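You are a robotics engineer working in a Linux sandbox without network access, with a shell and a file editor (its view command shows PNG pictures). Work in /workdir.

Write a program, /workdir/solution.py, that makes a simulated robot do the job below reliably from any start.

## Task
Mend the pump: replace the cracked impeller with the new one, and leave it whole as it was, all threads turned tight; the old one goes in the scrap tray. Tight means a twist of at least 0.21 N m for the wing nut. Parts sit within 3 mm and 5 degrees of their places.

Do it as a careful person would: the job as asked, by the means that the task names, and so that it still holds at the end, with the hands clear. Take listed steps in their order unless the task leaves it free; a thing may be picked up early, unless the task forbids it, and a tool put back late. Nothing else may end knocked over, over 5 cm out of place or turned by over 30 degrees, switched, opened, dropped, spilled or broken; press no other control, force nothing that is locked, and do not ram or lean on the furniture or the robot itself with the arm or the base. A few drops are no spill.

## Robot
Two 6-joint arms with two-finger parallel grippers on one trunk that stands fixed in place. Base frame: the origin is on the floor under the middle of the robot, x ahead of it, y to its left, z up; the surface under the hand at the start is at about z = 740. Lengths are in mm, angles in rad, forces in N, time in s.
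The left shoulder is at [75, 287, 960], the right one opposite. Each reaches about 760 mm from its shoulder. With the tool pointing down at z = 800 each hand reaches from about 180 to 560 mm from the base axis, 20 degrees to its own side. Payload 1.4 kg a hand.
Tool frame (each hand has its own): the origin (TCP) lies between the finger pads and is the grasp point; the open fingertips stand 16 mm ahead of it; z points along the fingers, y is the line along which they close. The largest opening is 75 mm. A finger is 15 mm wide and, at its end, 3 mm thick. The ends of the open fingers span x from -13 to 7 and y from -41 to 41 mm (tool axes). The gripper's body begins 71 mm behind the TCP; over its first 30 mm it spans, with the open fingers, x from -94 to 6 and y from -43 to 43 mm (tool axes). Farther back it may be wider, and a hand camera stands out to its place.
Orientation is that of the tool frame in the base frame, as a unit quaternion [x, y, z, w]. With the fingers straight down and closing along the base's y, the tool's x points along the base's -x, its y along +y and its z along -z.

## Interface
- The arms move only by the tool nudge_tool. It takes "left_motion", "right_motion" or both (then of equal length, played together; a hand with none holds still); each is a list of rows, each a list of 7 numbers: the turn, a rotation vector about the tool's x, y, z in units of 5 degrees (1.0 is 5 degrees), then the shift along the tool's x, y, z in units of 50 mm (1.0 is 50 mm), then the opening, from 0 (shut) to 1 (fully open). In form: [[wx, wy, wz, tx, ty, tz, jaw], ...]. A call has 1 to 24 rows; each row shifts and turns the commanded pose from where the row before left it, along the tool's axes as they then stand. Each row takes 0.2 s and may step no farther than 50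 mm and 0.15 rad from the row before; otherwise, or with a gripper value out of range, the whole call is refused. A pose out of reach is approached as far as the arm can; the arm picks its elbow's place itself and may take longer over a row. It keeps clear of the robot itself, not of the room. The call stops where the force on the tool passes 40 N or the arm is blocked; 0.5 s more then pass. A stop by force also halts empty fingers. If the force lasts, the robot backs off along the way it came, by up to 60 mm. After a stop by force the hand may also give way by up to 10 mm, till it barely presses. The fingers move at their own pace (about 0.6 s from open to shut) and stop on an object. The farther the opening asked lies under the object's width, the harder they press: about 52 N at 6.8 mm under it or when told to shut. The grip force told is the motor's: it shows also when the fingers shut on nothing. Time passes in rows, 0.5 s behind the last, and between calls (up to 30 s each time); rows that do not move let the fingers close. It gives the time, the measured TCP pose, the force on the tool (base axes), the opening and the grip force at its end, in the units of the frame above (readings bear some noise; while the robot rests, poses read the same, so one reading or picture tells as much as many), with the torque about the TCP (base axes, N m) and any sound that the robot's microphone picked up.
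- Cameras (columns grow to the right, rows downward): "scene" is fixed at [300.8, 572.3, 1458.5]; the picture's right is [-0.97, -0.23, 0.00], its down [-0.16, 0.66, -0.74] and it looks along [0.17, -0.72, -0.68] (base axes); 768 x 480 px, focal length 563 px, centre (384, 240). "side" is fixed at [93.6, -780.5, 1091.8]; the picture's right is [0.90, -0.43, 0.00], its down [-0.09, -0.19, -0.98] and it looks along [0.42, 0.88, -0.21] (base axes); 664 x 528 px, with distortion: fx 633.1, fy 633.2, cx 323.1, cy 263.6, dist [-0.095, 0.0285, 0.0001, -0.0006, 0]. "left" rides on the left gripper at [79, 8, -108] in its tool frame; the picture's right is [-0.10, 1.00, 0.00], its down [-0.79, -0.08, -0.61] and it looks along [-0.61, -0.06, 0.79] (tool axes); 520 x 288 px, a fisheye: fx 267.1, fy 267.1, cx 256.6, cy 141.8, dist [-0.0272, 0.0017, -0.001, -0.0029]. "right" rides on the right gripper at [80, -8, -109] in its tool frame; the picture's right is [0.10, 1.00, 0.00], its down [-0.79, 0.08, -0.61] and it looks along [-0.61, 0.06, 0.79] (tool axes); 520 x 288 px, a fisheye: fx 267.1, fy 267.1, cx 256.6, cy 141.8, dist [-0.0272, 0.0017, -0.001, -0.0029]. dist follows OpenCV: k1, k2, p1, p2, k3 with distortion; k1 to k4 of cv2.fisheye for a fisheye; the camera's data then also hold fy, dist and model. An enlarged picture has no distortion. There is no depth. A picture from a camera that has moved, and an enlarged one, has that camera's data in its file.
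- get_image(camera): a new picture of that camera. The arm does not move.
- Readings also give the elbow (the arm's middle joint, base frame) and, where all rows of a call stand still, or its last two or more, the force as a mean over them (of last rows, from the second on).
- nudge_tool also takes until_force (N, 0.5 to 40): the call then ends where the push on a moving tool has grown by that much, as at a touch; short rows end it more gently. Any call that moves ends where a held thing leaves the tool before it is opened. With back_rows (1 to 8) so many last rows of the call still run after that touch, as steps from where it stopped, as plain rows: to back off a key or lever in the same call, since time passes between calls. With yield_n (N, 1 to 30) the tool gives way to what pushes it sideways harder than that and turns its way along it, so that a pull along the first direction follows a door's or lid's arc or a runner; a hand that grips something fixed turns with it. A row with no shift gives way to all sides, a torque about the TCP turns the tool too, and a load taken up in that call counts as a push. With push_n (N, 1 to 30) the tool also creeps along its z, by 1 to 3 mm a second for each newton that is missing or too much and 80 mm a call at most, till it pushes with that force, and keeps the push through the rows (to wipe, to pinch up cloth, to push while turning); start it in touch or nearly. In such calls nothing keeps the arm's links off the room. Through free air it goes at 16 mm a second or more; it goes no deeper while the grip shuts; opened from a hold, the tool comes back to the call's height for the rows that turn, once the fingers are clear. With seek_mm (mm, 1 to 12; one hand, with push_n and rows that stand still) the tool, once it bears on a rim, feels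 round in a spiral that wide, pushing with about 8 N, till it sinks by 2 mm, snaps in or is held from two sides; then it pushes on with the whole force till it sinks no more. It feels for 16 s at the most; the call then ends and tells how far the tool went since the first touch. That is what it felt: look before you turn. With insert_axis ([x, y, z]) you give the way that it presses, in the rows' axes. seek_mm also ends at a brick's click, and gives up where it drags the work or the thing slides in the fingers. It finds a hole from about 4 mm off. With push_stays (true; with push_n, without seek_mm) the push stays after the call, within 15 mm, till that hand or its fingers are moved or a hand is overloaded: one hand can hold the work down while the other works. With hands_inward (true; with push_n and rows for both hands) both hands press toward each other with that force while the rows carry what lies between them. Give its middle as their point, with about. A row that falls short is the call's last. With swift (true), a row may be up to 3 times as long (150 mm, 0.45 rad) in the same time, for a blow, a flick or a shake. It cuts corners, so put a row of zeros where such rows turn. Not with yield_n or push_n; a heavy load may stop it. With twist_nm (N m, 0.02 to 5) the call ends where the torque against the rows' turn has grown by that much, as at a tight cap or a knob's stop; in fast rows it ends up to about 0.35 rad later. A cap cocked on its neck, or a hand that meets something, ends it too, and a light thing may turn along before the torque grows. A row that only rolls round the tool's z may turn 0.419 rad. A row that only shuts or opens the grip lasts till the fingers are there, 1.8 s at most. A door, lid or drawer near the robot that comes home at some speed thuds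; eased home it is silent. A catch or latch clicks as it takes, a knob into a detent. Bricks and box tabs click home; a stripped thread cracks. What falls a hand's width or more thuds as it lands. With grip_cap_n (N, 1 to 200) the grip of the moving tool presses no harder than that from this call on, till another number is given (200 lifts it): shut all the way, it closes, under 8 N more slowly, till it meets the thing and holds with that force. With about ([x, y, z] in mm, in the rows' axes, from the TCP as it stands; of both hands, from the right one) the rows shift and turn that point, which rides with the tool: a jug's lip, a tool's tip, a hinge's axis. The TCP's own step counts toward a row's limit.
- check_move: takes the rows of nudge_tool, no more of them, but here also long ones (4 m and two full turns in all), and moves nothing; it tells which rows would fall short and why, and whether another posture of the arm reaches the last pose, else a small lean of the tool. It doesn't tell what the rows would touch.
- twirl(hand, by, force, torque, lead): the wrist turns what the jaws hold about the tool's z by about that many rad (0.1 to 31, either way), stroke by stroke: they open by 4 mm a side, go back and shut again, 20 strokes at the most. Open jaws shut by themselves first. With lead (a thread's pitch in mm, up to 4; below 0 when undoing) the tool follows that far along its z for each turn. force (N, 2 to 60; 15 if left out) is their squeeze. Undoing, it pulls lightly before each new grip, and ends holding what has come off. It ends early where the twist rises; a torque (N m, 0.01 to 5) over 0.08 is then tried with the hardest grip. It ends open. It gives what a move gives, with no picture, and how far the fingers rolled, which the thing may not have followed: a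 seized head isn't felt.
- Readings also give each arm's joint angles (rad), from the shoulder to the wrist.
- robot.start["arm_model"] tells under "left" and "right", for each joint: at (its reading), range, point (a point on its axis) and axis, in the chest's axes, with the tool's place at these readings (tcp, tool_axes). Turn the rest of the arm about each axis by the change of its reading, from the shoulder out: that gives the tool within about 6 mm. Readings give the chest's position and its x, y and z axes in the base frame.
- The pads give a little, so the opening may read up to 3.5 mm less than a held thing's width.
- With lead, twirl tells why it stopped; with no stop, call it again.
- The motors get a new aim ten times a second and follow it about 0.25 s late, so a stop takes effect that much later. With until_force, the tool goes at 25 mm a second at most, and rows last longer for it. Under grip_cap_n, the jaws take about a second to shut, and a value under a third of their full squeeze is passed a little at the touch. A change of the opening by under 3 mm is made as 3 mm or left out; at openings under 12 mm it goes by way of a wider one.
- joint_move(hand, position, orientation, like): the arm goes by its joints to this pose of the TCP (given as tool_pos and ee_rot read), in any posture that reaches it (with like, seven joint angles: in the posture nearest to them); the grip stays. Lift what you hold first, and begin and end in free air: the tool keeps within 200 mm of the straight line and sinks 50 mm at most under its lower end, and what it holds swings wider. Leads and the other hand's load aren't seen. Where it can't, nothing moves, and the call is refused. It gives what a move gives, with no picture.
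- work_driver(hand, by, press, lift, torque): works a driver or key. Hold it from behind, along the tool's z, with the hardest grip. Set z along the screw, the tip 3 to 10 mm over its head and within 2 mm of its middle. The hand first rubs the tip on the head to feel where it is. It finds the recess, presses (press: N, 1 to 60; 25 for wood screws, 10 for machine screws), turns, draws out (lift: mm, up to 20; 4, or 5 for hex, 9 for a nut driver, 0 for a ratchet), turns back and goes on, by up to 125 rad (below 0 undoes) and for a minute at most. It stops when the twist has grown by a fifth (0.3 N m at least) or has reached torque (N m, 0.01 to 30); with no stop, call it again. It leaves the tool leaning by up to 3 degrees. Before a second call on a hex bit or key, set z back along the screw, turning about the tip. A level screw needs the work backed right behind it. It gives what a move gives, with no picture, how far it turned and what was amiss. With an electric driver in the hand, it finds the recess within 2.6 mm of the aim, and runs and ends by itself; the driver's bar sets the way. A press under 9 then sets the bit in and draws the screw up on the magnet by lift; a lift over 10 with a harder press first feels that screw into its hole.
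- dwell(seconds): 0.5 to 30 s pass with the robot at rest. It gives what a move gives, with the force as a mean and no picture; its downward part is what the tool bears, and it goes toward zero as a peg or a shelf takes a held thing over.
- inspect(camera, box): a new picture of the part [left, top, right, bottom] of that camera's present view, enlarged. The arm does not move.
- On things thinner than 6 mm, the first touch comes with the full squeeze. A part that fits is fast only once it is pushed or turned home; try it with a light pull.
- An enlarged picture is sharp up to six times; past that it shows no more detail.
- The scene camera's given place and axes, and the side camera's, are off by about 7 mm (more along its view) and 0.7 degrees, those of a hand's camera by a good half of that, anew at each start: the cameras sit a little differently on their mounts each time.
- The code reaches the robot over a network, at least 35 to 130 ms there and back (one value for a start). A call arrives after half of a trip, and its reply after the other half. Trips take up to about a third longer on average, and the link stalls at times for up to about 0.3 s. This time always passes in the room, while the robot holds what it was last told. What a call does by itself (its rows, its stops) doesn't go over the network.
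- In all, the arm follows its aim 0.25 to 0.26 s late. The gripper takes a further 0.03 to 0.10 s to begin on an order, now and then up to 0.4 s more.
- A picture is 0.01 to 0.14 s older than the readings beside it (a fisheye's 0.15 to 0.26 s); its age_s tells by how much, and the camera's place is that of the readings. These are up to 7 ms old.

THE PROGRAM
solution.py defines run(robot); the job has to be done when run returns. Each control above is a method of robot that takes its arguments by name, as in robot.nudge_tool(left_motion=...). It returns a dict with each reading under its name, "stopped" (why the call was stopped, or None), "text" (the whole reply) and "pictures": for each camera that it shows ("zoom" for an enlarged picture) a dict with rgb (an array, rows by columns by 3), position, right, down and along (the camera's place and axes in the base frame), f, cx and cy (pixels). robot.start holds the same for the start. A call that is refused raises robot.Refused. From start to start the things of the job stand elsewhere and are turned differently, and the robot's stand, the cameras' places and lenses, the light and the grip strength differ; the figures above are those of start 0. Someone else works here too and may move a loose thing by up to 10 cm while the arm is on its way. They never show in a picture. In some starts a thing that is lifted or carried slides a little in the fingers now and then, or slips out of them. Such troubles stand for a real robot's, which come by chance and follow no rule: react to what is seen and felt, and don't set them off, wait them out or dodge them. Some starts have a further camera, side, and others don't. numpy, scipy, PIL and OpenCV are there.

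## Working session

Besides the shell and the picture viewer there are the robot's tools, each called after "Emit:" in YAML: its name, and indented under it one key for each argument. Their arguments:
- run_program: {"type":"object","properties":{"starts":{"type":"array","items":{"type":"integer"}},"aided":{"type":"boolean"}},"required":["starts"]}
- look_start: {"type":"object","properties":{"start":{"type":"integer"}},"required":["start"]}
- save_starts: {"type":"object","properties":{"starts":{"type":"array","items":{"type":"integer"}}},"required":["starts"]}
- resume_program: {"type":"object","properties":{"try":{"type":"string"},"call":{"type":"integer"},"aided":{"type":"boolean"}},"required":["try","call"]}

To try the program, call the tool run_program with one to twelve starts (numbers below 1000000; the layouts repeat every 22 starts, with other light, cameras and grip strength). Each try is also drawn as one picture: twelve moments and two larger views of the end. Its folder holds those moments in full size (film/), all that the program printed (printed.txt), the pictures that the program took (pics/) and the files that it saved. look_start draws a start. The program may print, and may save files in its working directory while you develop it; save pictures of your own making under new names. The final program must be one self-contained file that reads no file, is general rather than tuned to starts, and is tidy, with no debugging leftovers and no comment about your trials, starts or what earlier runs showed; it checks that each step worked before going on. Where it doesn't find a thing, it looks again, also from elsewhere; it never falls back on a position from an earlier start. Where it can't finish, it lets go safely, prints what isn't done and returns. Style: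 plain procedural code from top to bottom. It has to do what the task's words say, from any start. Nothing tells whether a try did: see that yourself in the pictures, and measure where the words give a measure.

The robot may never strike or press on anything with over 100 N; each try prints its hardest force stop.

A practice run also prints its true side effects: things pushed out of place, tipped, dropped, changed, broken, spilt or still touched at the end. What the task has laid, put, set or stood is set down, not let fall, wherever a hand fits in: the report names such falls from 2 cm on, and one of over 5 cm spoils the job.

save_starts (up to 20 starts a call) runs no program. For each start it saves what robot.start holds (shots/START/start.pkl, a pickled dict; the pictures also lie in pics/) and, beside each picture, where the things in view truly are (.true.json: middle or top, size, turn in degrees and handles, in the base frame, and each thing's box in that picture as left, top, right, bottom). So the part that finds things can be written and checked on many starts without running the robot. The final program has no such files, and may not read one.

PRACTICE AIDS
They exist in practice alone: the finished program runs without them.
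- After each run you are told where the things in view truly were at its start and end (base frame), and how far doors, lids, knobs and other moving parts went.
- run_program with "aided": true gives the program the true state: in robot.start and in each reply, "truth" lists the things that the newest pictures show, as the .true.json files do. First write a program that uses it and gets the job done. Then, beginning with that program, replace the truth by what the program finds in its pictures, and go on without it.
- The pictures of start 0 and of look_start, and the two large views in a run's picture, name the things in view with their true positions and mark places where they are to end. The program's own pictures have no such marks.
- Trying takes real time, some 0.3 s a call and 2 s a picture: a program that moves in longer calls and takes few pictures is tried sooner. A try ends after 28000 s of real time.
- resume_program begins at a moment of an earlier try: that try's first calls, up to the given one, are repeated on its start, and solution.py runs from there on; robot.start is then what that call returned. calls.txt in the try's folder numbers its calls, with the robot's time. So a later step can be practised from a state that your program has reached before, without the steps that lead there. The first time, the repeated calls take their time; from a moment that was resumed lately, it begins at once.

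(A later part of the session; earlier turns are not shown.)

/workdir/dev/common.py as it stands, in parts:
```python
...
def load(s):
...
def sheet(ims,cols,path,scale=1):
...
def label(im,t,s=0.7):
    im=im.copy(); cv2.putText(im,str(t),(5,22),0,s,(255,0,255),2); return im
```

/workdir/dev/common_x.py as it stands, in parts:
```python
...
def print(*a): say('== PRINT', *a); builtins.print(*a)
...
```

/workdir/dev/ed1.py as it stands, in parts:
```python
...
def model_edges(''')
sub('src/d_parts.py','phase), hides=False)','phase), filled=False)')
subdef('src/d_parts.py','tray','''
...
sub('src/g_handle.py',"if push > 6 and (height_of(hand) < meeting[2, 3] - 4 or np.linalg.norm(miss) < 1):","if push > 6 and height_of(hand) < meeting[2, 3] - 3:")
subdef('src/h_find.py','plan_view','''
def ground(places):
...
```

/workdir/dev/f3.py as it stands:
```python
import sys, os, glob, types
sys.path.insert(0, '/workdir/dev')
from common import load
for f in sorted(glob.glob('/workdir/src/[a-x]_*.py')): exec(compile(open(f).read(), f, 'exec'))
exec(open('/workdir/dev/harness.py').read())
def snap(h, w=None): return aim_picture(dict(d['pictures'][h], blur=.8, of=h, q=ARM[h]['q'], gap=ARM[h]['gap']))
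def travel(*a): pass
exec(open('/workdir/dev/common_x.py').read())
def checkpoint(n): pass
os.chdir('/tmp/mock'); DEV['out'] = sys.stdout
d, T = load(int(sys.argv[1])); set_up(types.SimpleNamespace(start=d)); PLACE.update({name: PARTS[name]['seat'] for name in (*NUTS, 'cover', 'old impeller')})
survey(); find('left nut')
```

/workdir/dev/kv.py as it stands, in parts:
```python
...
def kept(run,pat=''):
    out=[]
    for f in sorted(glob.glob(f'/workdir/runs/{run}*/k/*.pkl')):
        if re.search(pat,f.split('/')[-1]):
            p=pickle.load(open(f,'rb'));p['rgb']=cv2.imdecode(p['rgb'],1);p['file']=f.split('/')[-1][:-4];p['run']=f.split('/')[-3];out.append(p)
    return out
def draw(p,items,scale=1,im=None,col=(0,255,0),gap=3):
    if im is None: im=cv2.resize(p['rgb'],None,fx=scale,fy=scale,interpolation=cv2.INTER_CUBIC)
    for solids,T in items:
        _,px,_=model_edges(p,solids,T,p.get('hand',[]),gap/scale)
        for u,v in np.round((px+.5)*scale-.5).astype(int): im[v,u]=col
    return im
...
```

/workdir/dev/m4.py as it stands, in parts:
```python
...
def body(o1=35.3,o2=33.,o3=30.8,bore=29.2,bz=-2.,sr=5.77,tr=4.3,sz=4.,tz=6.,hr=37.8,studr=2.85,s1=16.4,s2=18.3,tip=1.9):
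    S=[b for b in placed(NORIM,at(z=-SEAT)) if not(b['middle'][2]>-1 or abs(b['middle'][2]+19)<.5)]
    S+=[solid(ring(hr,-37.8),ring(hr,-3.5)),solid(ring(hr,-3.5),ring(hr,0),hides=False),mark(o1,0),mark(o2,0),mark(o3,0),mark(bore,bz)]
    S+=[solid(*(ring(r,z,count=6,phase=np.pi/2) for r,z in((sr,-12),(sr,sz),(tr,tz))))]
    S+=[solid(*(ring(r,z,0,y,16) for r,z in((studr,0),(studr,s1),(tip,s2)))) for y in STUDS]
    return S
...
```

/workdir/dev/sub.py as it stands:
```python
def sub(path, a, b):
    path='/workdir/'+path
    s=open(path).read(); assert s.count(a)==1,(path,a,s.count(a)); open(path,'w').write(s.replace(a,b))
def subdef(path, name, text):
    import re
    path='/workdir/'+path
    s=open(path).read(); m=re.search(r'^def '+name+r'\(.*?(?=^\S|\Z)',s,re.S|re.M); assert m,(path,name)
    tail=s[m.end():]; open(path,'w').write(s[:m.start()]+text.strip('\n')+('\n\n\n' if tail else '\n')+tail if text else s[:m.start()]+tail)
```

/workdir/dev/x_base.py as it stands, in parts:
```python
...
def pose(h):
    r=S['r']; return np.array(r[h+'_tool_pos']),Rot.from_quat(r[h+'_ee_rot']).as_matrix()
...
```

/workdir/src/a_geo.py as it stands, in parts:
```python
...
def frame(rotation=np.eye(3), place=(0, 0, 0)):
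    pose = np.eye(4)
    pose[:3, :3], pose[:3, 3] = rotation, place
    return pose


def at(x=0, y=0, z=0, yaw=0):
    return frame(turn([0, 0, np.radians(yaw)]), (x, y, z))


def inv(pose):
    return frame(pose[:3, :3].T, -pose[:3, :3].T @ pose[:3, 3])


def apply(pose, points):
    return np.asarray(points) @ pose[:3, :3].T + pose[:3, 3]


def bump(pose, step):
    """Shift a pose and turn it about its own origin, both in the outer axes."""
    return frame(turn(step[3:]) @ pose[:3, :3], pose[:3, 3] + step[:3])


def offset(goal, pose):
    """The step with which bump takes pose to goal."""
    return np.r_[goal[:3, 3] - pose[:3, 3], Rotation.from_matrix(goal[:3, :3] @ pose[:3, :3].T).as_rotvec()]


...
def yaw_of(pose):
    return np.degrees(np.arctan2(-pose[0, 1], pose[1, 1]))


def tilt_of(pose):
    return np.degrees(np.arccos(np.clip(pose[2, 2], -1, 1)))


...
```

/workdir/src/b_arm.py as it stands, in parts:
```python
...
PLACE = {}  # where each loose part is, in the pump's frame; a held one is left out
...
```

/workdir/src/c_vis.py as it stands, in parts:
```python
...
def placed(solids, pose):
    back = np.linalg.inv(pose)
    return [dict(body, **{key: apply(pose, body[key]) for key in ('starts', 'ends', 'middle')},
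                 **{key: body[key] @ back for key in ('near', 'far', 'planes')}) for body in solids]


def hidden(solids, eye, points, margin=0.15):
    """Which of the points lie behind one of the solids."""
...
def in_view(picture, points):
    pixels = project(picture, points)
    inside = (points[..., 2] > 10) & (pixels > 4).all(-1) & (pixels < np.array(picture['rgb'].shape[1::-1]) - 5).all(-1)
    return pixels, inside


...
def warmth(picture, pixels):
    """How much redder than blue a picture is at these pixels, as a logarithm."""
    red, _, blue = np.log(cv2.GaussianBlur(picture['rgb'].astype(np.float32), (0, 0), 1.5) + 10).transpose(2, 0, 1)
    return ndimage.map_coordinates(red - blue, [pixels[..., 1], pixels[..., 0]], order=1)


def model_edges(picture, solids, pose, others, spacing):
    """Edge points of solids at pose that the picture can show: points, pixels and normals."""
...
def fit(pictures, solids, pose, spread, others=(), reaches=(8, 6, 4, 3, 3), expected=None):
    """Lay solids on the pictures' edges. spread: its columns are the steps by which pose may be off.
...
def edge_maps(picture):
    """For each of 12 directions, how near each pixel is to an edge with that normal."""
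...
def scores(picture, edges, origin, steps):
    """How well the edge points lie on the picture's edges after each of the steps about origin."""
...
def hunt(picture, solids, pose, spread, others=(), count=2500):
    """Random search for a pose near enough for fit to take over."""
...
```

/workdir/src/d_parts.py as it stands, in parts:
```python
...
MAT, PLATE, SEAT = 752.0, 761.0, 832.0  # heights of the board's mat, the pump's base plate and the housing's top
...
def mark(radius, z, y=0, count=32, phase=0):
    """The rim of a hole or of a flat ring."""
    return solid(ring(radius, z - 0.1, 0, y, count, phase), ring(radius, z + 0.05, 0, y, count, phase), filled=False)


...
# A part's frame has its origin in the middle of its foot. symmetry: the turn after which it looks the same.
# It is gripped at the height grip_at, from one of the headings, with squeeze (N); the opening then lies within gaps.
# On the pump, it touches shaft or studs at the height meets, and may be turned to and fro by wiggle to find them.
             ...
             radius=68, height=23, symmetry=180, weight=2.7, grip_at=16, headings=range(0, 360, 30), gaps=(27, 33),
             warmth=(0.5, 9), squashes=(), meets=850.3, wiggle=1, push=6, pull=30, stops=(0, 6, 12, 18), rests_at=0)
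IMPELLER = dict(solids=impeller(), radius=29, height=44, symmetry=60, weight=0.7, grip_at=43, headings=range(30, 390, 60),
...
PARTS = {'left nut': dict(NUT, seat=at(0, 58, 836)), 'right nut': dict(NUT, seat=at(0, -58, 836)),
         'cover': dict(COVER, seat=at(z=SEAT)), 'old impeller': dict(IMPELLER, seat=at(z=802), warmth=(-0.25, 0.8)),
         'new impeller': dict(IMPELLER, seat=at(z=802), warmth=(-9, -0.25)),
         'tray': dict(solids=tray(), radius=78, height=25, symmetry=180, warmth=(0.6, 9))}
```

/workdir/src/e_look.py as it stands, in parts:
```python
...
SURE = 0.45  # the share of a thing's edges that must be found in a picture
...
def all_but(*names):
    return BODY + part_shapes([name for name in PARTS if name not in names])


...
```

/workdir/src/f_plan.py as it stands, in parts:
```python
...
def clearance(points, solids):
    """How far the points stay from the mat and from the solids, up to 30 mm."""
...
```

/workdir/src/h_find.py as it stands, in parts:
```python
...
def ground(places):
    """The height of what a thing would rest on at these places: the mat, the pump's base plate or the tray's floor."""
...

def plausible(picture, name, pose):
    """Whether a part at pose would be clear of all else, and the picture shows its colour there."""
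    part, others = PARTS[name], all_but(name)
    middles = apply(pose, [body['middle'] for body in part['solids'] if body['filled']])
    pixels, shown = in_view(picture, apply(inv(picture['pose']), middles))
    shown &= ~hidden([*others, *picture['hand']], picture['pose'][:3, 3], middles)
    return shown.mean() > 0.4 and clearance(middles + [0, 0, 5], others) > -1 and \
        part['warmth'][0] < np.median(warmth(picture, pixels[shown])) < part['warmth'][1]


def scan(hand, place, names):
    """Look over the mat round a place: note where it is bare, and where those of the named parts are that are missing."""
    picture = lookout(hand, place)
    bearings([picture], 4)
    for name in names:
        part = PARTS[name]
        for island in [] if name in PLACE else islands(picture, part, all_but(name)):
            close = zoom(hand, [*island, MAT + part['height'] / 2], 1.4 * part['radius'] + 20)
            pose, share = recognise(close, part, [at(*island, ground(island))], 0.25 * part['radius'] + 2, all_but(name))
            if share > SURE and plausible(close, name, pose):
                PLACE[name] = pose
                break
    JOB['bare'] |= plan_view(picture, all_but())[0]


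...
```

```bash
cd /workdir; grep -h '== drop\|== not\|== unseen' runs/028*/log.txt runs/029*/log.txt | sed 's/  */ /g' | cut -c1-200; ls runs/028*/k runs/029*/k | grep _d | tr '\n' ' '
```

```text
#359|32s == drop cover 22 119 (array([-95., 11., 791.]), -123.0, 64, [730.0, 853.0])
#391|87s == drop new impeller -21 -109 (array([ -5., -10., 846.]), 16.0, 57, [803.0, 889.0])
#423|138s == drop right nut 43 -114 (array([-18., -98., 762.]), 149.0, 0, [752.0, 773.0])
#361|29s == drop left nut -45 112 (array([-11., 93., 762.]), 24.0, 0, [752.0, 773.0])
#387|68s == drop left nut 45 149 (array([-29., 106., 759.]), -180.0, 90, [747.0, 771.0])
#426|130s == drop new impeller -58 110 (array([593., 48., 22.]), 41.0, 180, [0.0, 44.0])
#458|184s == drop cover 88 -91 (array([-41., -59., 802.]), -49.0, 71, [747.0, 856.0])
0359_dw.pkl 0359_dz.pkl 0365_dw.pkl 0365_dz.pkl 0371_dw.pkl 0371_dz.pkl 0391_dw.pkl 0391_dz.pkl 0397_dw.pkl 0397_dz.pkl 0403_dw.pkl 0403_dz.pkl 0423_dw.pkl 0423_dz.pkl 0361_dw.pkl 0361_dz.pkl 0387_dw.pkl 0387_dz.pkl 0393_dw.pkl 0393_dz.pkl 0399_dw.pkl 0399_dz.pkl 0426_dw.pkl 0426_dz.pkl 0432_dw.pkl 0432_dz.pkl 0438_dw.pkl 0438_dz.pkl 0458_dw.pkl 0458_dz.pkl 0464_dw.pkl 0464_dz.pkl 0470_dw.pkl 0470_dz.pkl 
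```

```bash
cd /workdir/dev; cat common.py | head -40; cat > ed3.py <<'EOF'
from sub import *
sub('src/d_parts.py', "warmth=(-0.25, 0.8)", "warmth=(-0.1, 0.8)")
sub('src/d_parts.py', "warmth=(-9, -0.25)", "warmth=(-9, -0.1)")
sub('src/d_parts.py', "warmth=(0.5, 9), squashes", "warmth=(-0.1, 9), squashes")
sub('src/d_parts.py', "from one of the headings, with squeeze (N); the opening then lies within gaps.", "from one of the headings; the opening then lies within gaps.")
subdef('src/h_find.py', 'plausible', '''
def grounded(picture, pose):
    """An upright pose, slid along the line of sight till it stands on the ground."""
    eye, foot = picture['pose'][:3, 3], pose[:3, 3]
    return at(*(eye + (foot - eye) * (eye[2] - ground(foot[:2])) / (eye[2] - foot[2])), yaw_of(pose))


def plausible(picture, name, pose):
    """Whether a part at pose would be clear of all else, and the picture shows its colour there."""
    part, others = PARTS[name], all_but(name)
    middles = apply(pose, [body['middle'] for body in part['solids'] if body['filled']])
    pixels, shown = in_view(picture, apply(inv(picture['pose']), middles))
    shown &= ~hidden([*others, *picture['hand']], picture['pose'][:3, 3], middles)
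    apart = all(np.linalg.norm(offset(pose, there)[:3]) > 0.9 * min(part['radius'], PARTS[other]['radius'])
                for other, there in PLACE.items() if other not in (name, 'tray'))
    return apart and shown.mean() > 0.4 and clearance(middles + [0, 0, 5], others) > -1 and \\
        part['warmth'][0] < np.median(warmth(picture, pixels[shown])) < part['warmth'][1]
''')
sub('src/h_find.py', """            if share > SURE and plausible(close, name, pose):
                PLACE[name] = pose
""", """            if share > part.get('sure', SURE) and plausible(close, name, pose):
                PLACE[name] = grounded(close, pose)
""")
sub('src/d_parts.py', "symmetry=180, warmth=(0.6, 9))}", "symmetry=180, warmth=(0.6, 9), sure=0.6)}")
EOF
python3 ed3.py; cat > v9.py <<'EOF'
from kv import *
ps=kept('028','_dw')+kept('029','0361_dw|038._dw|039._dw|045._dw|046._dw|047._dw')+kept('025_start15','0346_w|0353_w')
ims=[label(p['rgb'].copy(),p['run'][:3]+' '+p['file']) for p in ps]
print(len(ims))
sheet(ims,'/tmp/v.png',4)
EOF
python3 v9.py
```

```text
import pickle,json,glob,numpy as np,cv2
def load(s):
    d=pickle.load(open(f'/workdir/shots/{s}/start.pkl','rb'))
    T={}
    for f in glob.glob(f'/workdir/shots/{s}/pics/*.true.json'):
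        for t in json.load(open(f))['things']:
            if 'centre' in t:
                T.setdefault(t['name'],[])
                if not any(u['centre']==t['centre'] for u in T[t['name']]): T[t['name']].append(t)
    return d,T
def sheet(ims,cols,path,scale=1):
    h=max(i.shape[0] for i in ims); w=max(i.shape[1] for i in ims)
    rows=(len(ims)+cols-1)//cols
    S=np.zeros((rows*h,cols*w,3),np.uint8)
    for k,i in enumerate(ims):
        if i.ndim==2: i=np.dstack([i]*3)
        S[k//cols*h:k//cols*h+i.shape[0],k%cols*w:k%cols*w+i.shape[1]]=i
    if scale!=1: S=cv2.resize(S,None,fx=scale,fy=scale,interpolation=cv2.INTER_AREA if scale<1 else cv2.INTER_CUBIC)
    cv2.imwrite(path,S[...,::-1])
def pics(run):
    return [e[1] for e in pickle.load(open(f'/workdir/runs/{run}/log.pkl','rb')) if e[0]=='pic']
def label(im,t,s=0.7):
    im=im.copy(); cv2.putText(im,str(t),(5,22),0,s,(255,0,255),2); return im
16Traceback (most recent call last):
  File "/workdir/dev/v9.py", line 5, in <module>
    sheet(ims,'/tmp/v.png',4)
    ~~~~~^^^^^^^^^^^^^^^^^^^^
  File "/workdir/dev/common.py", line 13, in sheet
    rows=(len(ims)+cols-1)//cols
          ~~~~~~~~^~~~~
TypeError: unsupported operand type(s) for +: 'int' and 'str'
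```

```bash
cd /workdir/dev; sed -i "s#sheet(ims,'/tmp/v.png',4)#sheet(ims,4,'/tmp/v.png',0.9)#" v9.py; python3 v9.py; python3 mock.py 0 14 | cut -c1-200
```

```text
16
0 [455. -50.] calls 464 t 761 cpu 6 room 0.14 bad None []
     | [-60. 135. | [ -90. -120. | cover right/15.0 | [ -90. -285. | old impeller right/15.0 | new impeller left/25.0 | cover right/15.0 | left nut left/15.0 | right nut right/15.0
14 [505. 100.] calls 458 t 744 cpu 7 room 0.05 bad None []
     | [-105. 75. | [-105. -60. | cover left/15.0 | [ -90. -165. | old impeller right/35.0 | new impeller left/15.0 | cover left/25.0 | left nut left/15.0 | right nut left/25.0
```

View /tmp/v.png

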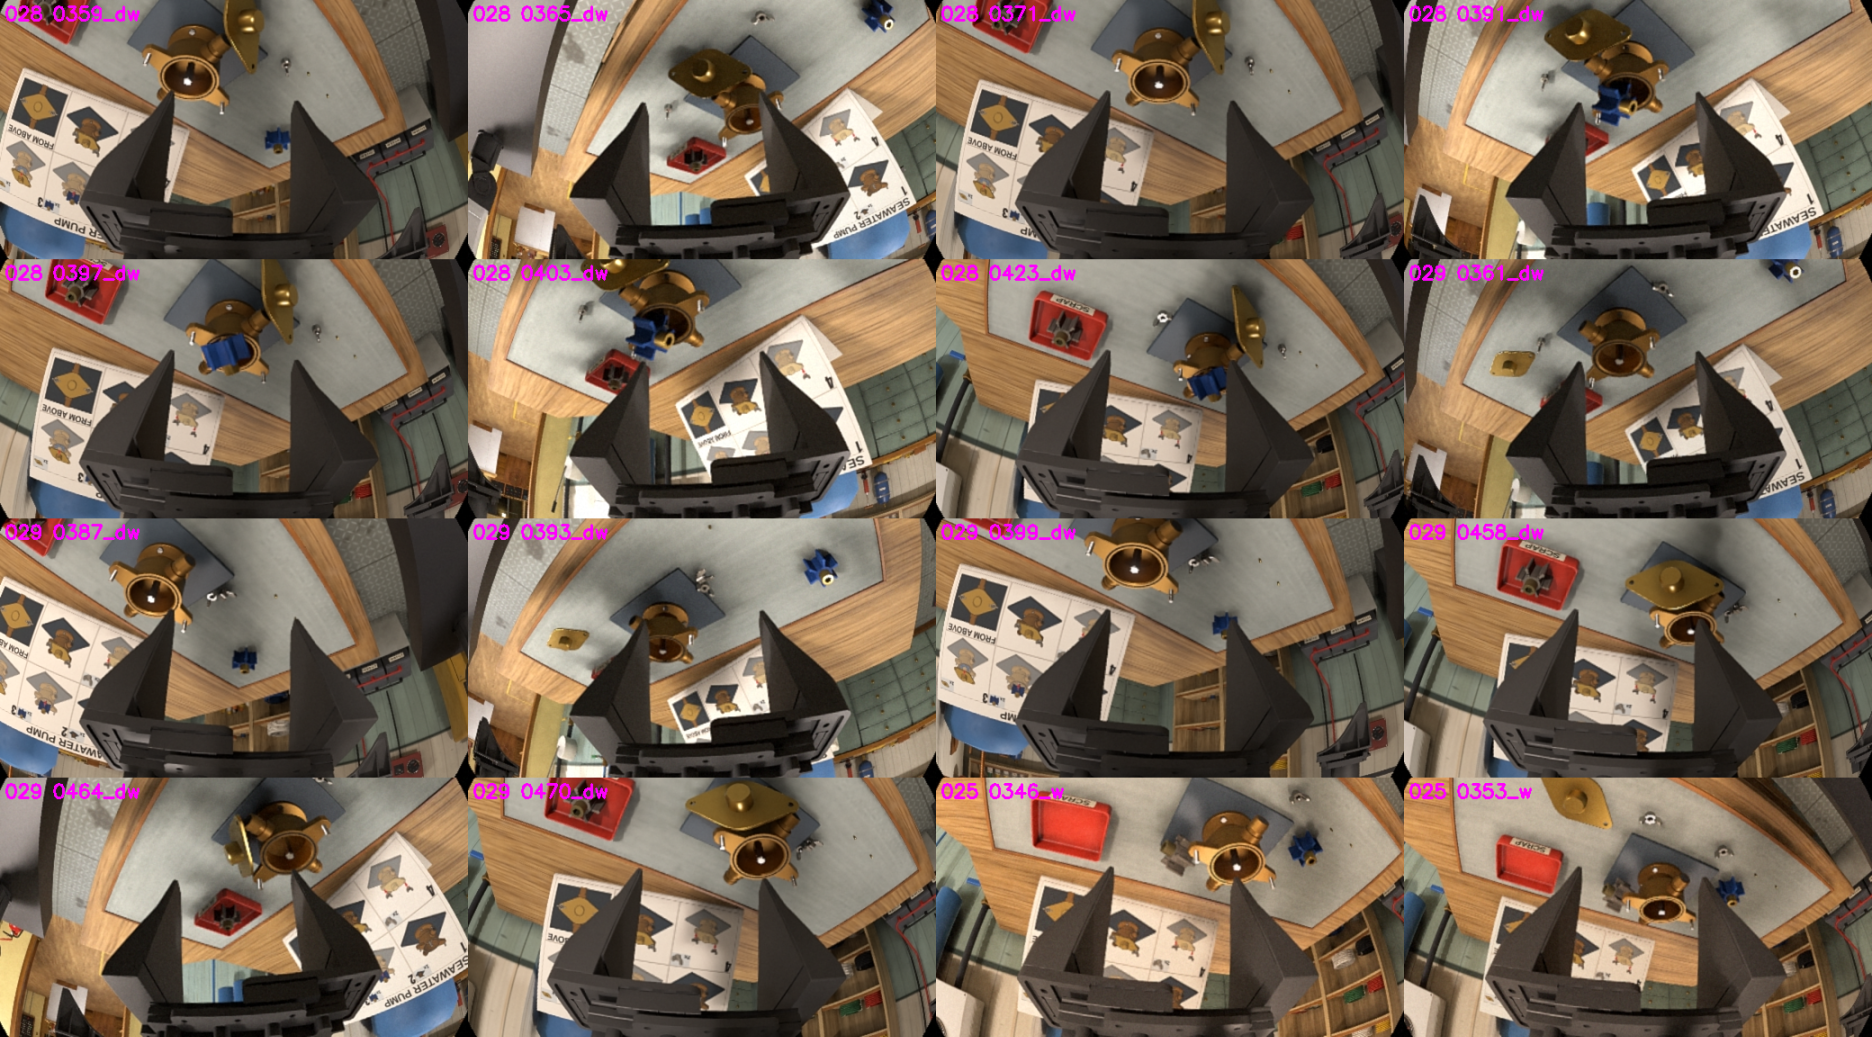

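```bash
cd /workdir; (cd dev; python3 f3.py 3 | tail -5 | cut -c1-200); cat src/[a-x]_*.py > solution.py; python3 -m py_compile solution.py; mkdir -p bak; cp -r src bak/src_030
```

```text
#0|6s recognise r 17 [ 66. 152.] 0.41 [ 66.3 152.6 752. ] yaw -0.0 tilt 0.0
#0|7s recognise r 17 [  49. -162.] 0.2 [  39.7 -172.4  751.7] yaw 90.9 tilt 0.6
#0|7s recognise r 17 [ 113. -162.] 0.31 [ 119.9 -184.3  750.7] yaw 29.4 tilt 1.2
#0|7s bearings True 2.5 0.63 [ 0.13  0.13 -0.23 -0.01  0.03 -0.  ]
#0|7s recognise r 17 [ 0. 58.] 0.54 [ -4.7  57.1 826.7] yaw 121.0 tilt 1.2
```

Emit:
run_program:
  starts: [100,101,102,103]
  aided: false

```text
start 100: the program ran to its end; ended at 953 s after 735 calls; force stops 0; side effects: none; picture: runs/030_start100/film.png
truly, at the start (base frame, mm): new impeller middle [436.0, 183.0, 774.0], turned -125.0 degrees; pump cover middle [455.0, -50.0, 843.0], turned -90.0 degrees; wing nut middle [455.0, 8.0, 846.0], turned -90.0 degrees; wing nut middle [455.0, -108.0, 846.0], turned -90.0 degrees; scrap tray top [525.0, -280.0, 756.0], turned -90.0 degrees; pump body middle [455.0, -50.0, 801.0], turned -90.0 degrees; pump work board middle [455.0, -50.0, 750.0], turned -90.0 degrees; scrap tray middle [525.0, -280.0, 764.0], turned -90.0 degrees
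truly, at the end (base frame, mm): new impeller middle [455.0, -50.0, 824.0], turned -150.0 degrees; pump cover middle [455.0, -50.0, 843.0], turned -90.0 degrees; wing nut middle [455.0, 8.0, 846.0], turned -103.0 degrees; wing nut middle [455.0, -108.0, 847.0], turned -71.0 degrees; cracked impeller middle [529.0, -280.0, 778.0], turned -90.0 degrees; scrap tray top [525.0, -280.0, 756.0], turned -90.0 degrees; scrap tray middle [525.0, -280.0, 764.0], turned -90.0 degrees; pump body middle [455.0, -50.0, 801.0], turned -90.0 degrees; pump work board middle [455.0, -50.0, 750.0], turned -90.0 degrees

start 101: the program ran to its end; ended at 968 s after 740 calls; force stops 0; side effects: none; picture: runs/030_start101/film.png
truly, at the start (base frame, mm): new impeller middle [381.0, 194.0, 774.0], turned 148.0 degrees; pump cover middle [405.0, 50.0, 843.0], turned -90.0 degrees; wing nut middle [405.0, 108.0, 846.0], turned -90.0 degrees; wing nut middle [405.0, -8.0, 846.0], turned -90.0 degrees; scrap tray top [475.0, -180.0, 756.0], turned -90.0 degrees; pump body middle [405.0, 50.0, 801.0], turned -90.0 degrees; pump work board middle [405.0, 50.0, 750.0], turned -90.0 degrees; scrap tray middle [475.0, -180.0, 764.0], turned -90.0 degrees
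truly, at the end (base frame, mm): new impeller middle [405.0, 50.0, 824.0], turned 150.0 degrees; pump cover middle [405.0, 50.0, 843.0], turned -90.0 degrees; wing nut middle [405.0, 108.0, 846.0], turned -4.0 degrees; wing nut middle [405.0, -8.0, 847.0], turned -56.0 degrees; cracked impeller middle [474.0, -181.0, 778.0], turned -90.0 degrees; scrap tray top [475.0, -180.0, 756.0], turned -90.0 degrees; scrap tray middle [475.0, -180.0, 764.0], turned -90.0 degrees; pump body middle [405.0, 50.0, 801.0], turned -90.0 degrees; pump work board middle [405.0, 50.0, 750.0], turned -90.0 degrees

start 102: the program ran to its end; ended at 1178 s after 895 calls; force stops 0; side effects: none; picture: runs/030_start102/film.png
truly, at the start (base frame, mm): new impeller middle [491.0, 291.0, 774.0], turned -116.0 degrees; pump cover middle [505.0, 100.0, 843.0], turned -90.0 degrees; wing nut middle [505.0, 158.0, 846.0], turned -90.0 degrees; wing nut middle [505.0, 42.0, 846.0], turned -90.0 degrees; scrap tray top [575.0, -130.0, 756.0], turned -90.0 degrees; pump body middle [505.0, 100.0, 801.0], turned -90.0 degrees; pump work board middle [505.0, 100.0, 750.0], turned -90.0 degrees; scrap tray middle [575.0, -130.0, 764.0], turned -90.0 degrees
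truly, at the end (base frame, mm): new impeller middle [505.0, 100.0, 824.0], turned -150.0 degrees; pump cover middle [504.0, 100.0, 843.0], turned -90.0 degrees; wing nut middle [505.0, 158.0, 846.0], turned 18.0 degrees; wing nut middle [505.0, 42.0, 847.0], turned -130.0 degrees; cracked impeller middle [574.0, -129.0, 778.0], turned -90.0 degrees; scrap tray top [575.0, -130.0, 756.0], turned -90.0 degrees; pump body middle [505.0, 100.0, 801.0], turned -90.0 degrees; scrap tray middle [575.0, -130.0, 764.0], turned -90.0 degrees; pump work board middle [505.0, 100.0, 750.0], turned -90.0 degrees
Mishap: the fingers did not close on the old impeller.
Mishap: the old impeller slipped out of the fingers.
Mishap: the new impeller is not where it was.

start 103: the program ran to its end; ended at 947 s after 749 calls; force stops 0; side effects: none; picture: runs/030_start103/film.png
truly, at the start (base frame, mm): new impeller middle [419.0, 34.0, 774.0], turned 81.0 degrees; pump cover middle [455.0, -100.0, 843.0], turned -90.0 degrees; wing nut middle [455.0, -42.0, 846.0], turned -90.0 degrees; wing nut middle [455.0, -158.0, 846.0], turned -90.0 degrees; scrap tray top [525.0, -330.0, 756.0], turned -90.0 degrees; pump body middle [455.0, -100.0, 801.0], turned -90.0 degrees; pump work board middle [455.0, -100.0, 750.0], turned -90.0 degrees; scrap tray middle [525.0, -330.0, 764.0], turned -90.0 degrees
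truly, at the end (base frame, mm): new impeller middle [455.0, -100.0, 824.0], turned 90.0 degrees; pump cover middle [455.0, -100.0, 843.0], turned -90.0 degrees; wing nut middle [455.0, -42.0, 846.0], turned -104.0 degrees; wing nut middle [455.0, -158.0, 847.0], turned 108.0 degrees; cracked impeller middle [523.0, -329.0, 778.0], turned -90.0 degrees; scrap tray top [525.0, -330.0, 756.0], turned -90.0 degrees; scrap tray middle [525.0, -330.0, 764.0], turned -90.0 degrees; pump body middle [455.0, -100.0, 801.0], turned -90.0 degrees; pump work board middle [455.0, -100.0, 750.0], turned -90.0 degrees
```

View /workdir/runs/030_start102/film.png

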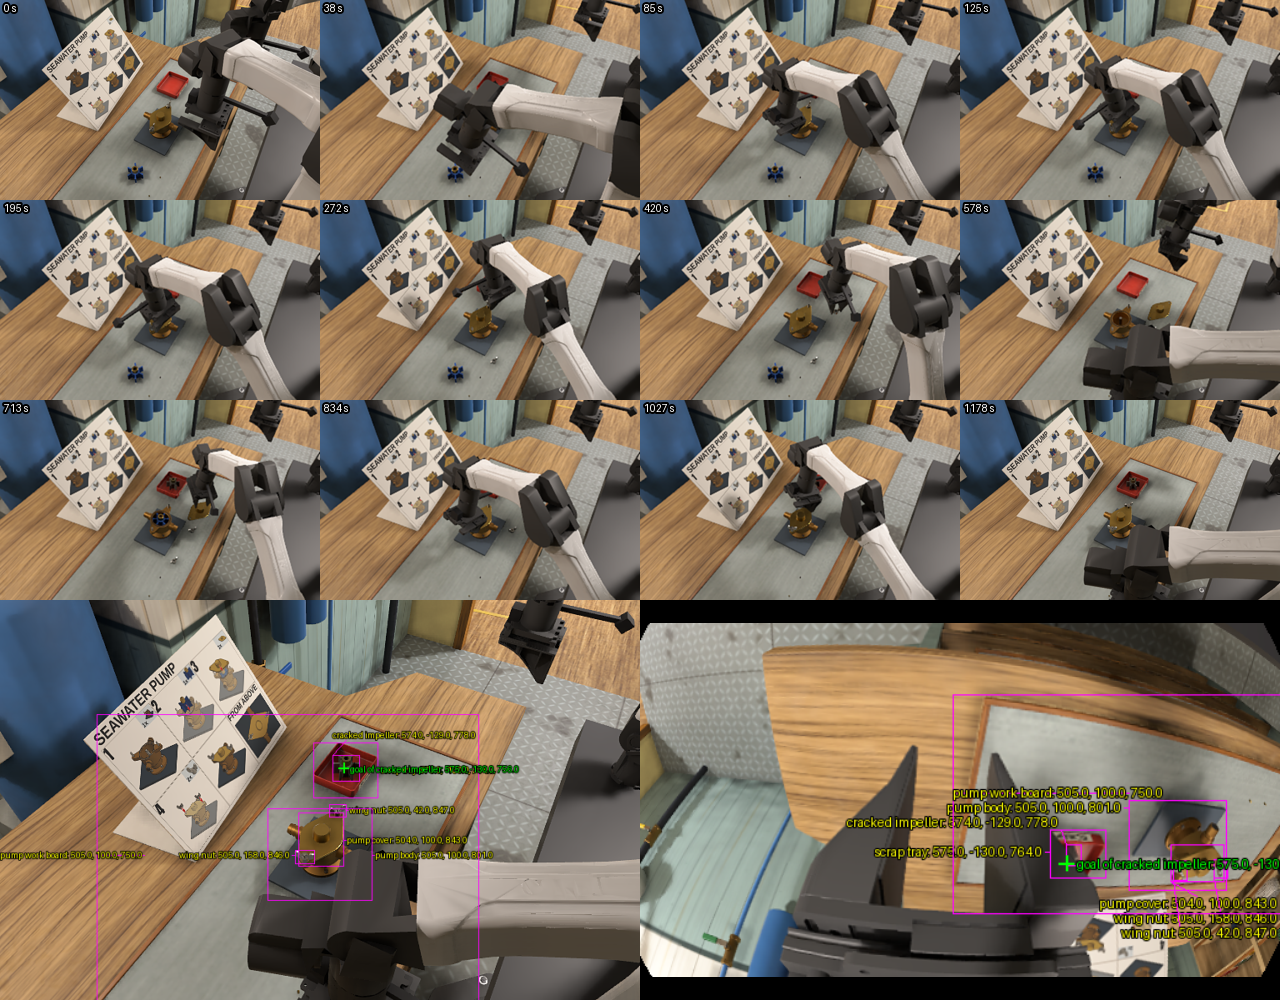

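```bash
cd /workdir; cat runs/030_start102/printed.txt; ls runs/030_start102 runs/030_start102/pics | head -30; sed -n 1,5p runs/030_start102/calls.txt | cut -c1-200; du -sh runs; df -h /workdir | tail -1
```

```text
Mishap: the fingers did not close on the old impeller.
Mishap: the old impeller slipped out of the fingers.
Mishap: the new impeller is not where it was.
runs/030_start102:
calls.txt
film
film.png
pics
printed.txt
solution.py

runs/030_start102/pics:
000_left.json
000_left.png
000_right.json
000_right.png
000_scene.json
000_scene.png
000_side.json
000_side.png
003_zoom.json
003_zoom.png
006_zoom.json
006_zoom.png
008_zoom.json
008_zoom.png
013_zoom.json
013_zoom.png
015_zoom.json
015_zoom.png
018_zoom.json
018_zoom.png
025_left.json
1 2.2 s nudge_tool
2 4.2 s nudge_tool
3 4.2 s inspect
4 6.0 s nudge_tool
5 6.0 s inspect
3.7G	runs
/dev/vda        252G  5.3G   76G   7% /
```

```bash
cd /workdir/dev; cat > g1.py <<'EOF'
from kv import *
import kv
CASES=[('028','0359|0365|0371','cover'),('028','0391|0397|0403','new impeller'),('028','0423','right nut'),('029','0361','left nut'),('029','0387|0393|0399','left nut'),('029','0458|0464|0470','cover')]
def cases(kind):
    for run,pat,name in CASES:
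        for p in kept(run,'(%s)_%s'%(pat,kind)): yield name,p
    if kind=='dw':
        for p in kept('025_start15','0346_w|0353_w'): yield 'old impeller',p
KEY={'cover':'cover','new impeller':'new','old impeller':'cracked','left nut':'nut','right nut':'nut'}
def setup(name,p):
    PLACE.clear(); PLACE.update({a:b for a,b in p['place'].items() if a!=name})
    if p['run'].startswith('028') and name!='cover': PLACE.pop('cover',None)
    if p['run'].startswith('028') and 'nut' in name: PLACE.pop('new impeller',None)
    if p['run'].startswith('029') and name=='cover': PLACE.pop('left nut',None); PLACE.pop('new impeller',None)
    o=np.array([t['centre'] for t in p['truth'] if t['name']=='pump body' and 'centre' in t][0])*[1,1,0]
    c=[(np.array(t['centre'])-o,t.get('tilt'),t.get('yaw')) for t in p['truth'] if KEY[name] in t['name'] and 'centre' in t]
    if 'nut' in name: c=[x for x in c if (x[0][1]>0)==(name=='left nut')]
    return c[0] if c else None
if __name__=='__main__':
    for name,p in cases('dw'):
        print(name,p['file'],setup(name,p),list(PLACE),p['pose'][:3,3].round())
    for name,p in cases('dz'): print(p['rgb'].shape,round(p['f']),end='; ')
EOF
python3 g1.py
```

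```text
cover 0359_dw (array([-95.,  11., 791.]), 64, -123.0) ['new impeller', 'tray', 'left nut', 'right nut', 'old impeller'] [-180. -100. 1049.]
cover 0365_dw (array([-95.,  11., 791.]), 64, -123.0) ['new impeller', 'tray', 'left nut', 'right nut', 'old impeller'] [-241.  179. 1057.]
cover 0371_dw (array([-95.,  11., 791.]), 64, -123.0) ['new impeller', 'tray', 'left nut', 'right nut', 'old impeller'] [-167. -122. 1049.]
new impeller 0391_dw (array([ -5., -10., 846.]), 57, 16.0) ['tray', 'left nut', 'right nut', 'old impeller'] [-162.  160. 1054.]
new impeller 0397_dw (array([ -5., -10., 846.]), 57, 16.0) ['tray', 'left nut', 'right nut', 'old impeller'] [-179. -139. 1050.]
new impeller 0403_dw (array([ -5., -10., 846.]), 57, 16.0) ['tray', 'left nut', 'right nut', 'old impeller'] [-138.  161. 1040.]
right nut 0423_dw (array([-18., -98., 762.]), 0, 149.0) ['tray', 'left nut', 'old impeller'] [-216. -201. 1049.]
left nut 0361_dw (array([-11.,  93., 762.]), 0, 24.0) ['new impeller', 'tray', 'right nut', 'cover', 'old impeller'] [-169.  175. 1056.]
left nut 0387_dw (array([-11.,  93., 762.]), 0, 24.0) ['new impeller', 'tray', 'right nut', 'cover', 'old impeller'] [-203.  -86. 1048.]
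left nut 0393_dw (array([-11.,  93., 762.]), 0, 24.0) ['new impeller', 'tray', 'right nut', 'cover', 'old impeller'] [-213.  228. 1054.]
left nut 0399_dw (array([-11.,  93., 762.]), 0, 24.0) ['new impeller', 'tray', 'right nut', 'cover', 'old impeller'] [-173. -103. 1029.]
cover 0458_dw (array([-41., -59., 802.]), 71, -49.0) ['tray', 'right nut', 'old impeller'] [-191. -193. 1048.]
cover 0464_dw (array([-41., -59., 802.]), 71, -49.0) ['tray', 'right nut', 'old impeller'] [-183.  111. 1057.]
cover 0470_dw (array([-41., -59., 802.]), 71, -49.0) ['tray', 'right nut', 'old impeller'] [-132. -160. 1049.]
old impeller 0346_w (array([ 48., -65., 787.]), 90, 163.0) ['new impeller', 'left nut', 'right nut', 'cover', 'tray'] [-166. -152. 1051.]
old impeller 0353_w (array([ 48., -65., 787.]), 90, 163.0) ['new impeller', 'left nut', 'right nut', 'cover', 'tray'] [-269. -167. 1051.]
(520, 520, 3) 554; (520, 520, 3) 674; (520, 520, 3) 535; (520, 520, 3) 1294; (520, 520, 3) 1214; (520, 520, 3) 1105; (520, 520, 3) 1771; (520, 520, 3) 1568; (520, 520, 3) 1847; (520, 520, 3) 1768; (520, 520, 3) 1597; (520, 520, 3) 592; (520, 520, 3) 649; (520, 520, 3) 510; 
```

```bash
cd /workdir/dev; cat > g1fix.py <<'EOF'
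from sub import *
sub('dev/g1.py', "    return c[0] if c else None", """    if p['run'].startswith('029') and name=='left nut' and int(p['file'][:4])>370:
        PLACE['right nut']=at(-11,93,MAT,114); return np.array([-29,106,759.]),90,180
    if p['run'].startswith('028') and name!='cover': PLACE['cover']=COVER28
    if p['run'].startswith('028') and 'nut' in name: PLACE['new impeller']=IMP28
    return c[0] if c else None""")
sub('dev/g1.py', "def setup(", "COVER28=pickle.load(open('/tmp/c28.pkl','rb')) if os.path.exists('/tmp/c28.pkl') else at(-900,0,0)\nIMP28=pickle.load(open('/tmp/i28.pkl','rb')) if os.path.exists('/tmp/i28.pkl') else at(900,0,0)\ndef setup(")
sub('dev/g1.py', "import kv\n", "import kv,os,time\n")
EOF
python3 g1fix.py; cat > new_find.py <<'EOF'
def shrunk(picture, scale):
    rgb = cv2.resize(picture['rgb'], None, fx=scale, fy=scale, interpolation=cv2.INTER_AREA)
    return dict(rgb=rgb, pose=picture['pose'], hand=picture['hand'], blur=0.8, **{key: picture[key] * scale for key in ('f', 'cx', 'cy')})


def known_edges(picture, others):
    """For each of 12 directions, the pixels next to an edge of the known solids with about that normal."""
    _, pixels, normals = model_edges(picture, others, np.eye(4), [], 1)
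    known = np.zeros((12, *picture['rgb'].shape[:2]), bool)
    for aside in (-1, 0, 1):
        known[(direction_of(normals) + aside) % 12, pixels[:, 1].round().astype(int), pixels[:, 0].round().astype(int)] = True
    return ndimage.maximum_filter(known, (1, 5, 5))


def direction_of(normals):
    return np.round(np.arctan2(normals[:, 1], normals[:, 0]) / np.pi * 12).astype(int) % 12


def recognise_fallen(picture, part, point, others, size=28, count=2000, top=30, base=0.3):
    """The best fit of a part that lies anyhow near a point, and the share of its edges found."""
    camera, radius, solids = picture['pose'], part['radius'], placed(part['solids'], at(z=-part['height'] / 2))
    small = shrunk(picture, size * np.linalg.norm(point - camera[:3, 3]) / radius / picture['f'])
    small['maps'] = np.where(known_edges(small, others), np.minimum(edge_maps(small), base), edge_maps(small))
    steps = np.mgrid[-0.8:0.81:0.08, -0.8:0.81:0.08].reshape(2, -1).T * radius @ np.c_[camera[:3, :2].T, np.zeros((2, 3))]
    found = []
    for rotation in Rotation.random(count * part['symmetry'] // 360, random_state=0).as_matrix():
        pose = frame(rotation, point)
        edges = model_edges(small, solids, pose, picture['hand'], 4)
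        if len(edges[0]) > 12:
            marks = (scores(small, edges, point, steps) - base) * len(edges[0]) ** POWER
            found.append((marks.max(), bump(pose, steps[marks.argmax()])))
    spread = np.kron(np.eye(2), camera[:3, :3]) * [0.06 * radius, 0.06 * radius, 10, 0.12, 0.12, 0.12]
    fits = [fit([small], solids, hunt(small, solids, pose, spread, others, 300), spread, others, (3, 3, 2)) for _, pose in sorted(found, key=lambda mark: -mark[0])[:top]]
    DEB[:] = [f[0] for f in fits]
    fits = [fit([picture], solids, pose, spread, others)[:2] for pose, _, _ in fits]
    out = []
    for pose, share in fits:
        _, pixels, normals = model_edges(small, solids, pose, [*others, *picture['hand']], 2)
        pixels = pixels.round().astype(int)
        out.append((pose, share, len(pixels), (small['maps'][direction_of(normals), pixels[:, 1], pixels[:, 0]] - base).sum() / max(len(pixels), 1) ** .5))
    return out
POWER = 0.5; DEB = []
EOF
cat > g2.py <<'EOF'
from g1 import *
exec(open('new_find.py').read())
rng=np.random.default_rng(0); ims=[]
for name,p in cases('dz'):
    c,tilt,yaw=setup(name,p); part=PARTS[name]; t=time.time()
    point=c+rng.normal(size=3)*0.25*part['radius']
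    out=recognise_fallen(p,part,point,all_but(name))
    ok=[np.linalg.norm(o[0][:3,3]-c)<12 and abs(tilt_of(o[0])-tilt)<12 for o in out]
    print(name,p['file'],'%.0fs'%(time.time()-t),'first ok',ok.index(True) if any(ok) else None)
    for key in (1,3):
        order=np.argsort([-o[key] for o in out])
        good=[i for i in order if ok[i]][:1]; bad=[i for i in order if not ok[i]][:1]
        print('   ',*[('OK' if ok[i] else 'bad','%.2f %d %.1f'%out[i][1:],(out[i][0][:3,3]-c).round(),round(tilt_of(out[i][0]))) for i in good+bad])
    best=max(out,key=lambda o:o[3])[0]@at(z=-part['height']/2)
    if p['file'].startswith('0359'): pickle.dump(best,open('/tmp/c28.pkl','wb'))
    if p['file'].startswith('0397'): pickle.dump(best,open('/tmp/i28.pkl','wb'))
    ims.append(label(draw(p,[(part['solids'],best)],gap=1.5),p['file']))
sheet(ims,5,'/tmp/v.png',0.75)
EOF
python3 g2.py 2>&1 | sed 's/array//g; s/  */ /g'
```

```text
Traceback (most recent call last):
 File "/workdir/dev/g2.py", line 7, in <module>
 out=recognise_fallen(p,part,point,all_but(name))
 ~~~~~~~^^^^^^
 File "<string>", line 79, in all_but
 File "<string>", line 75, in part_shapes
KeyError: 'left'
```

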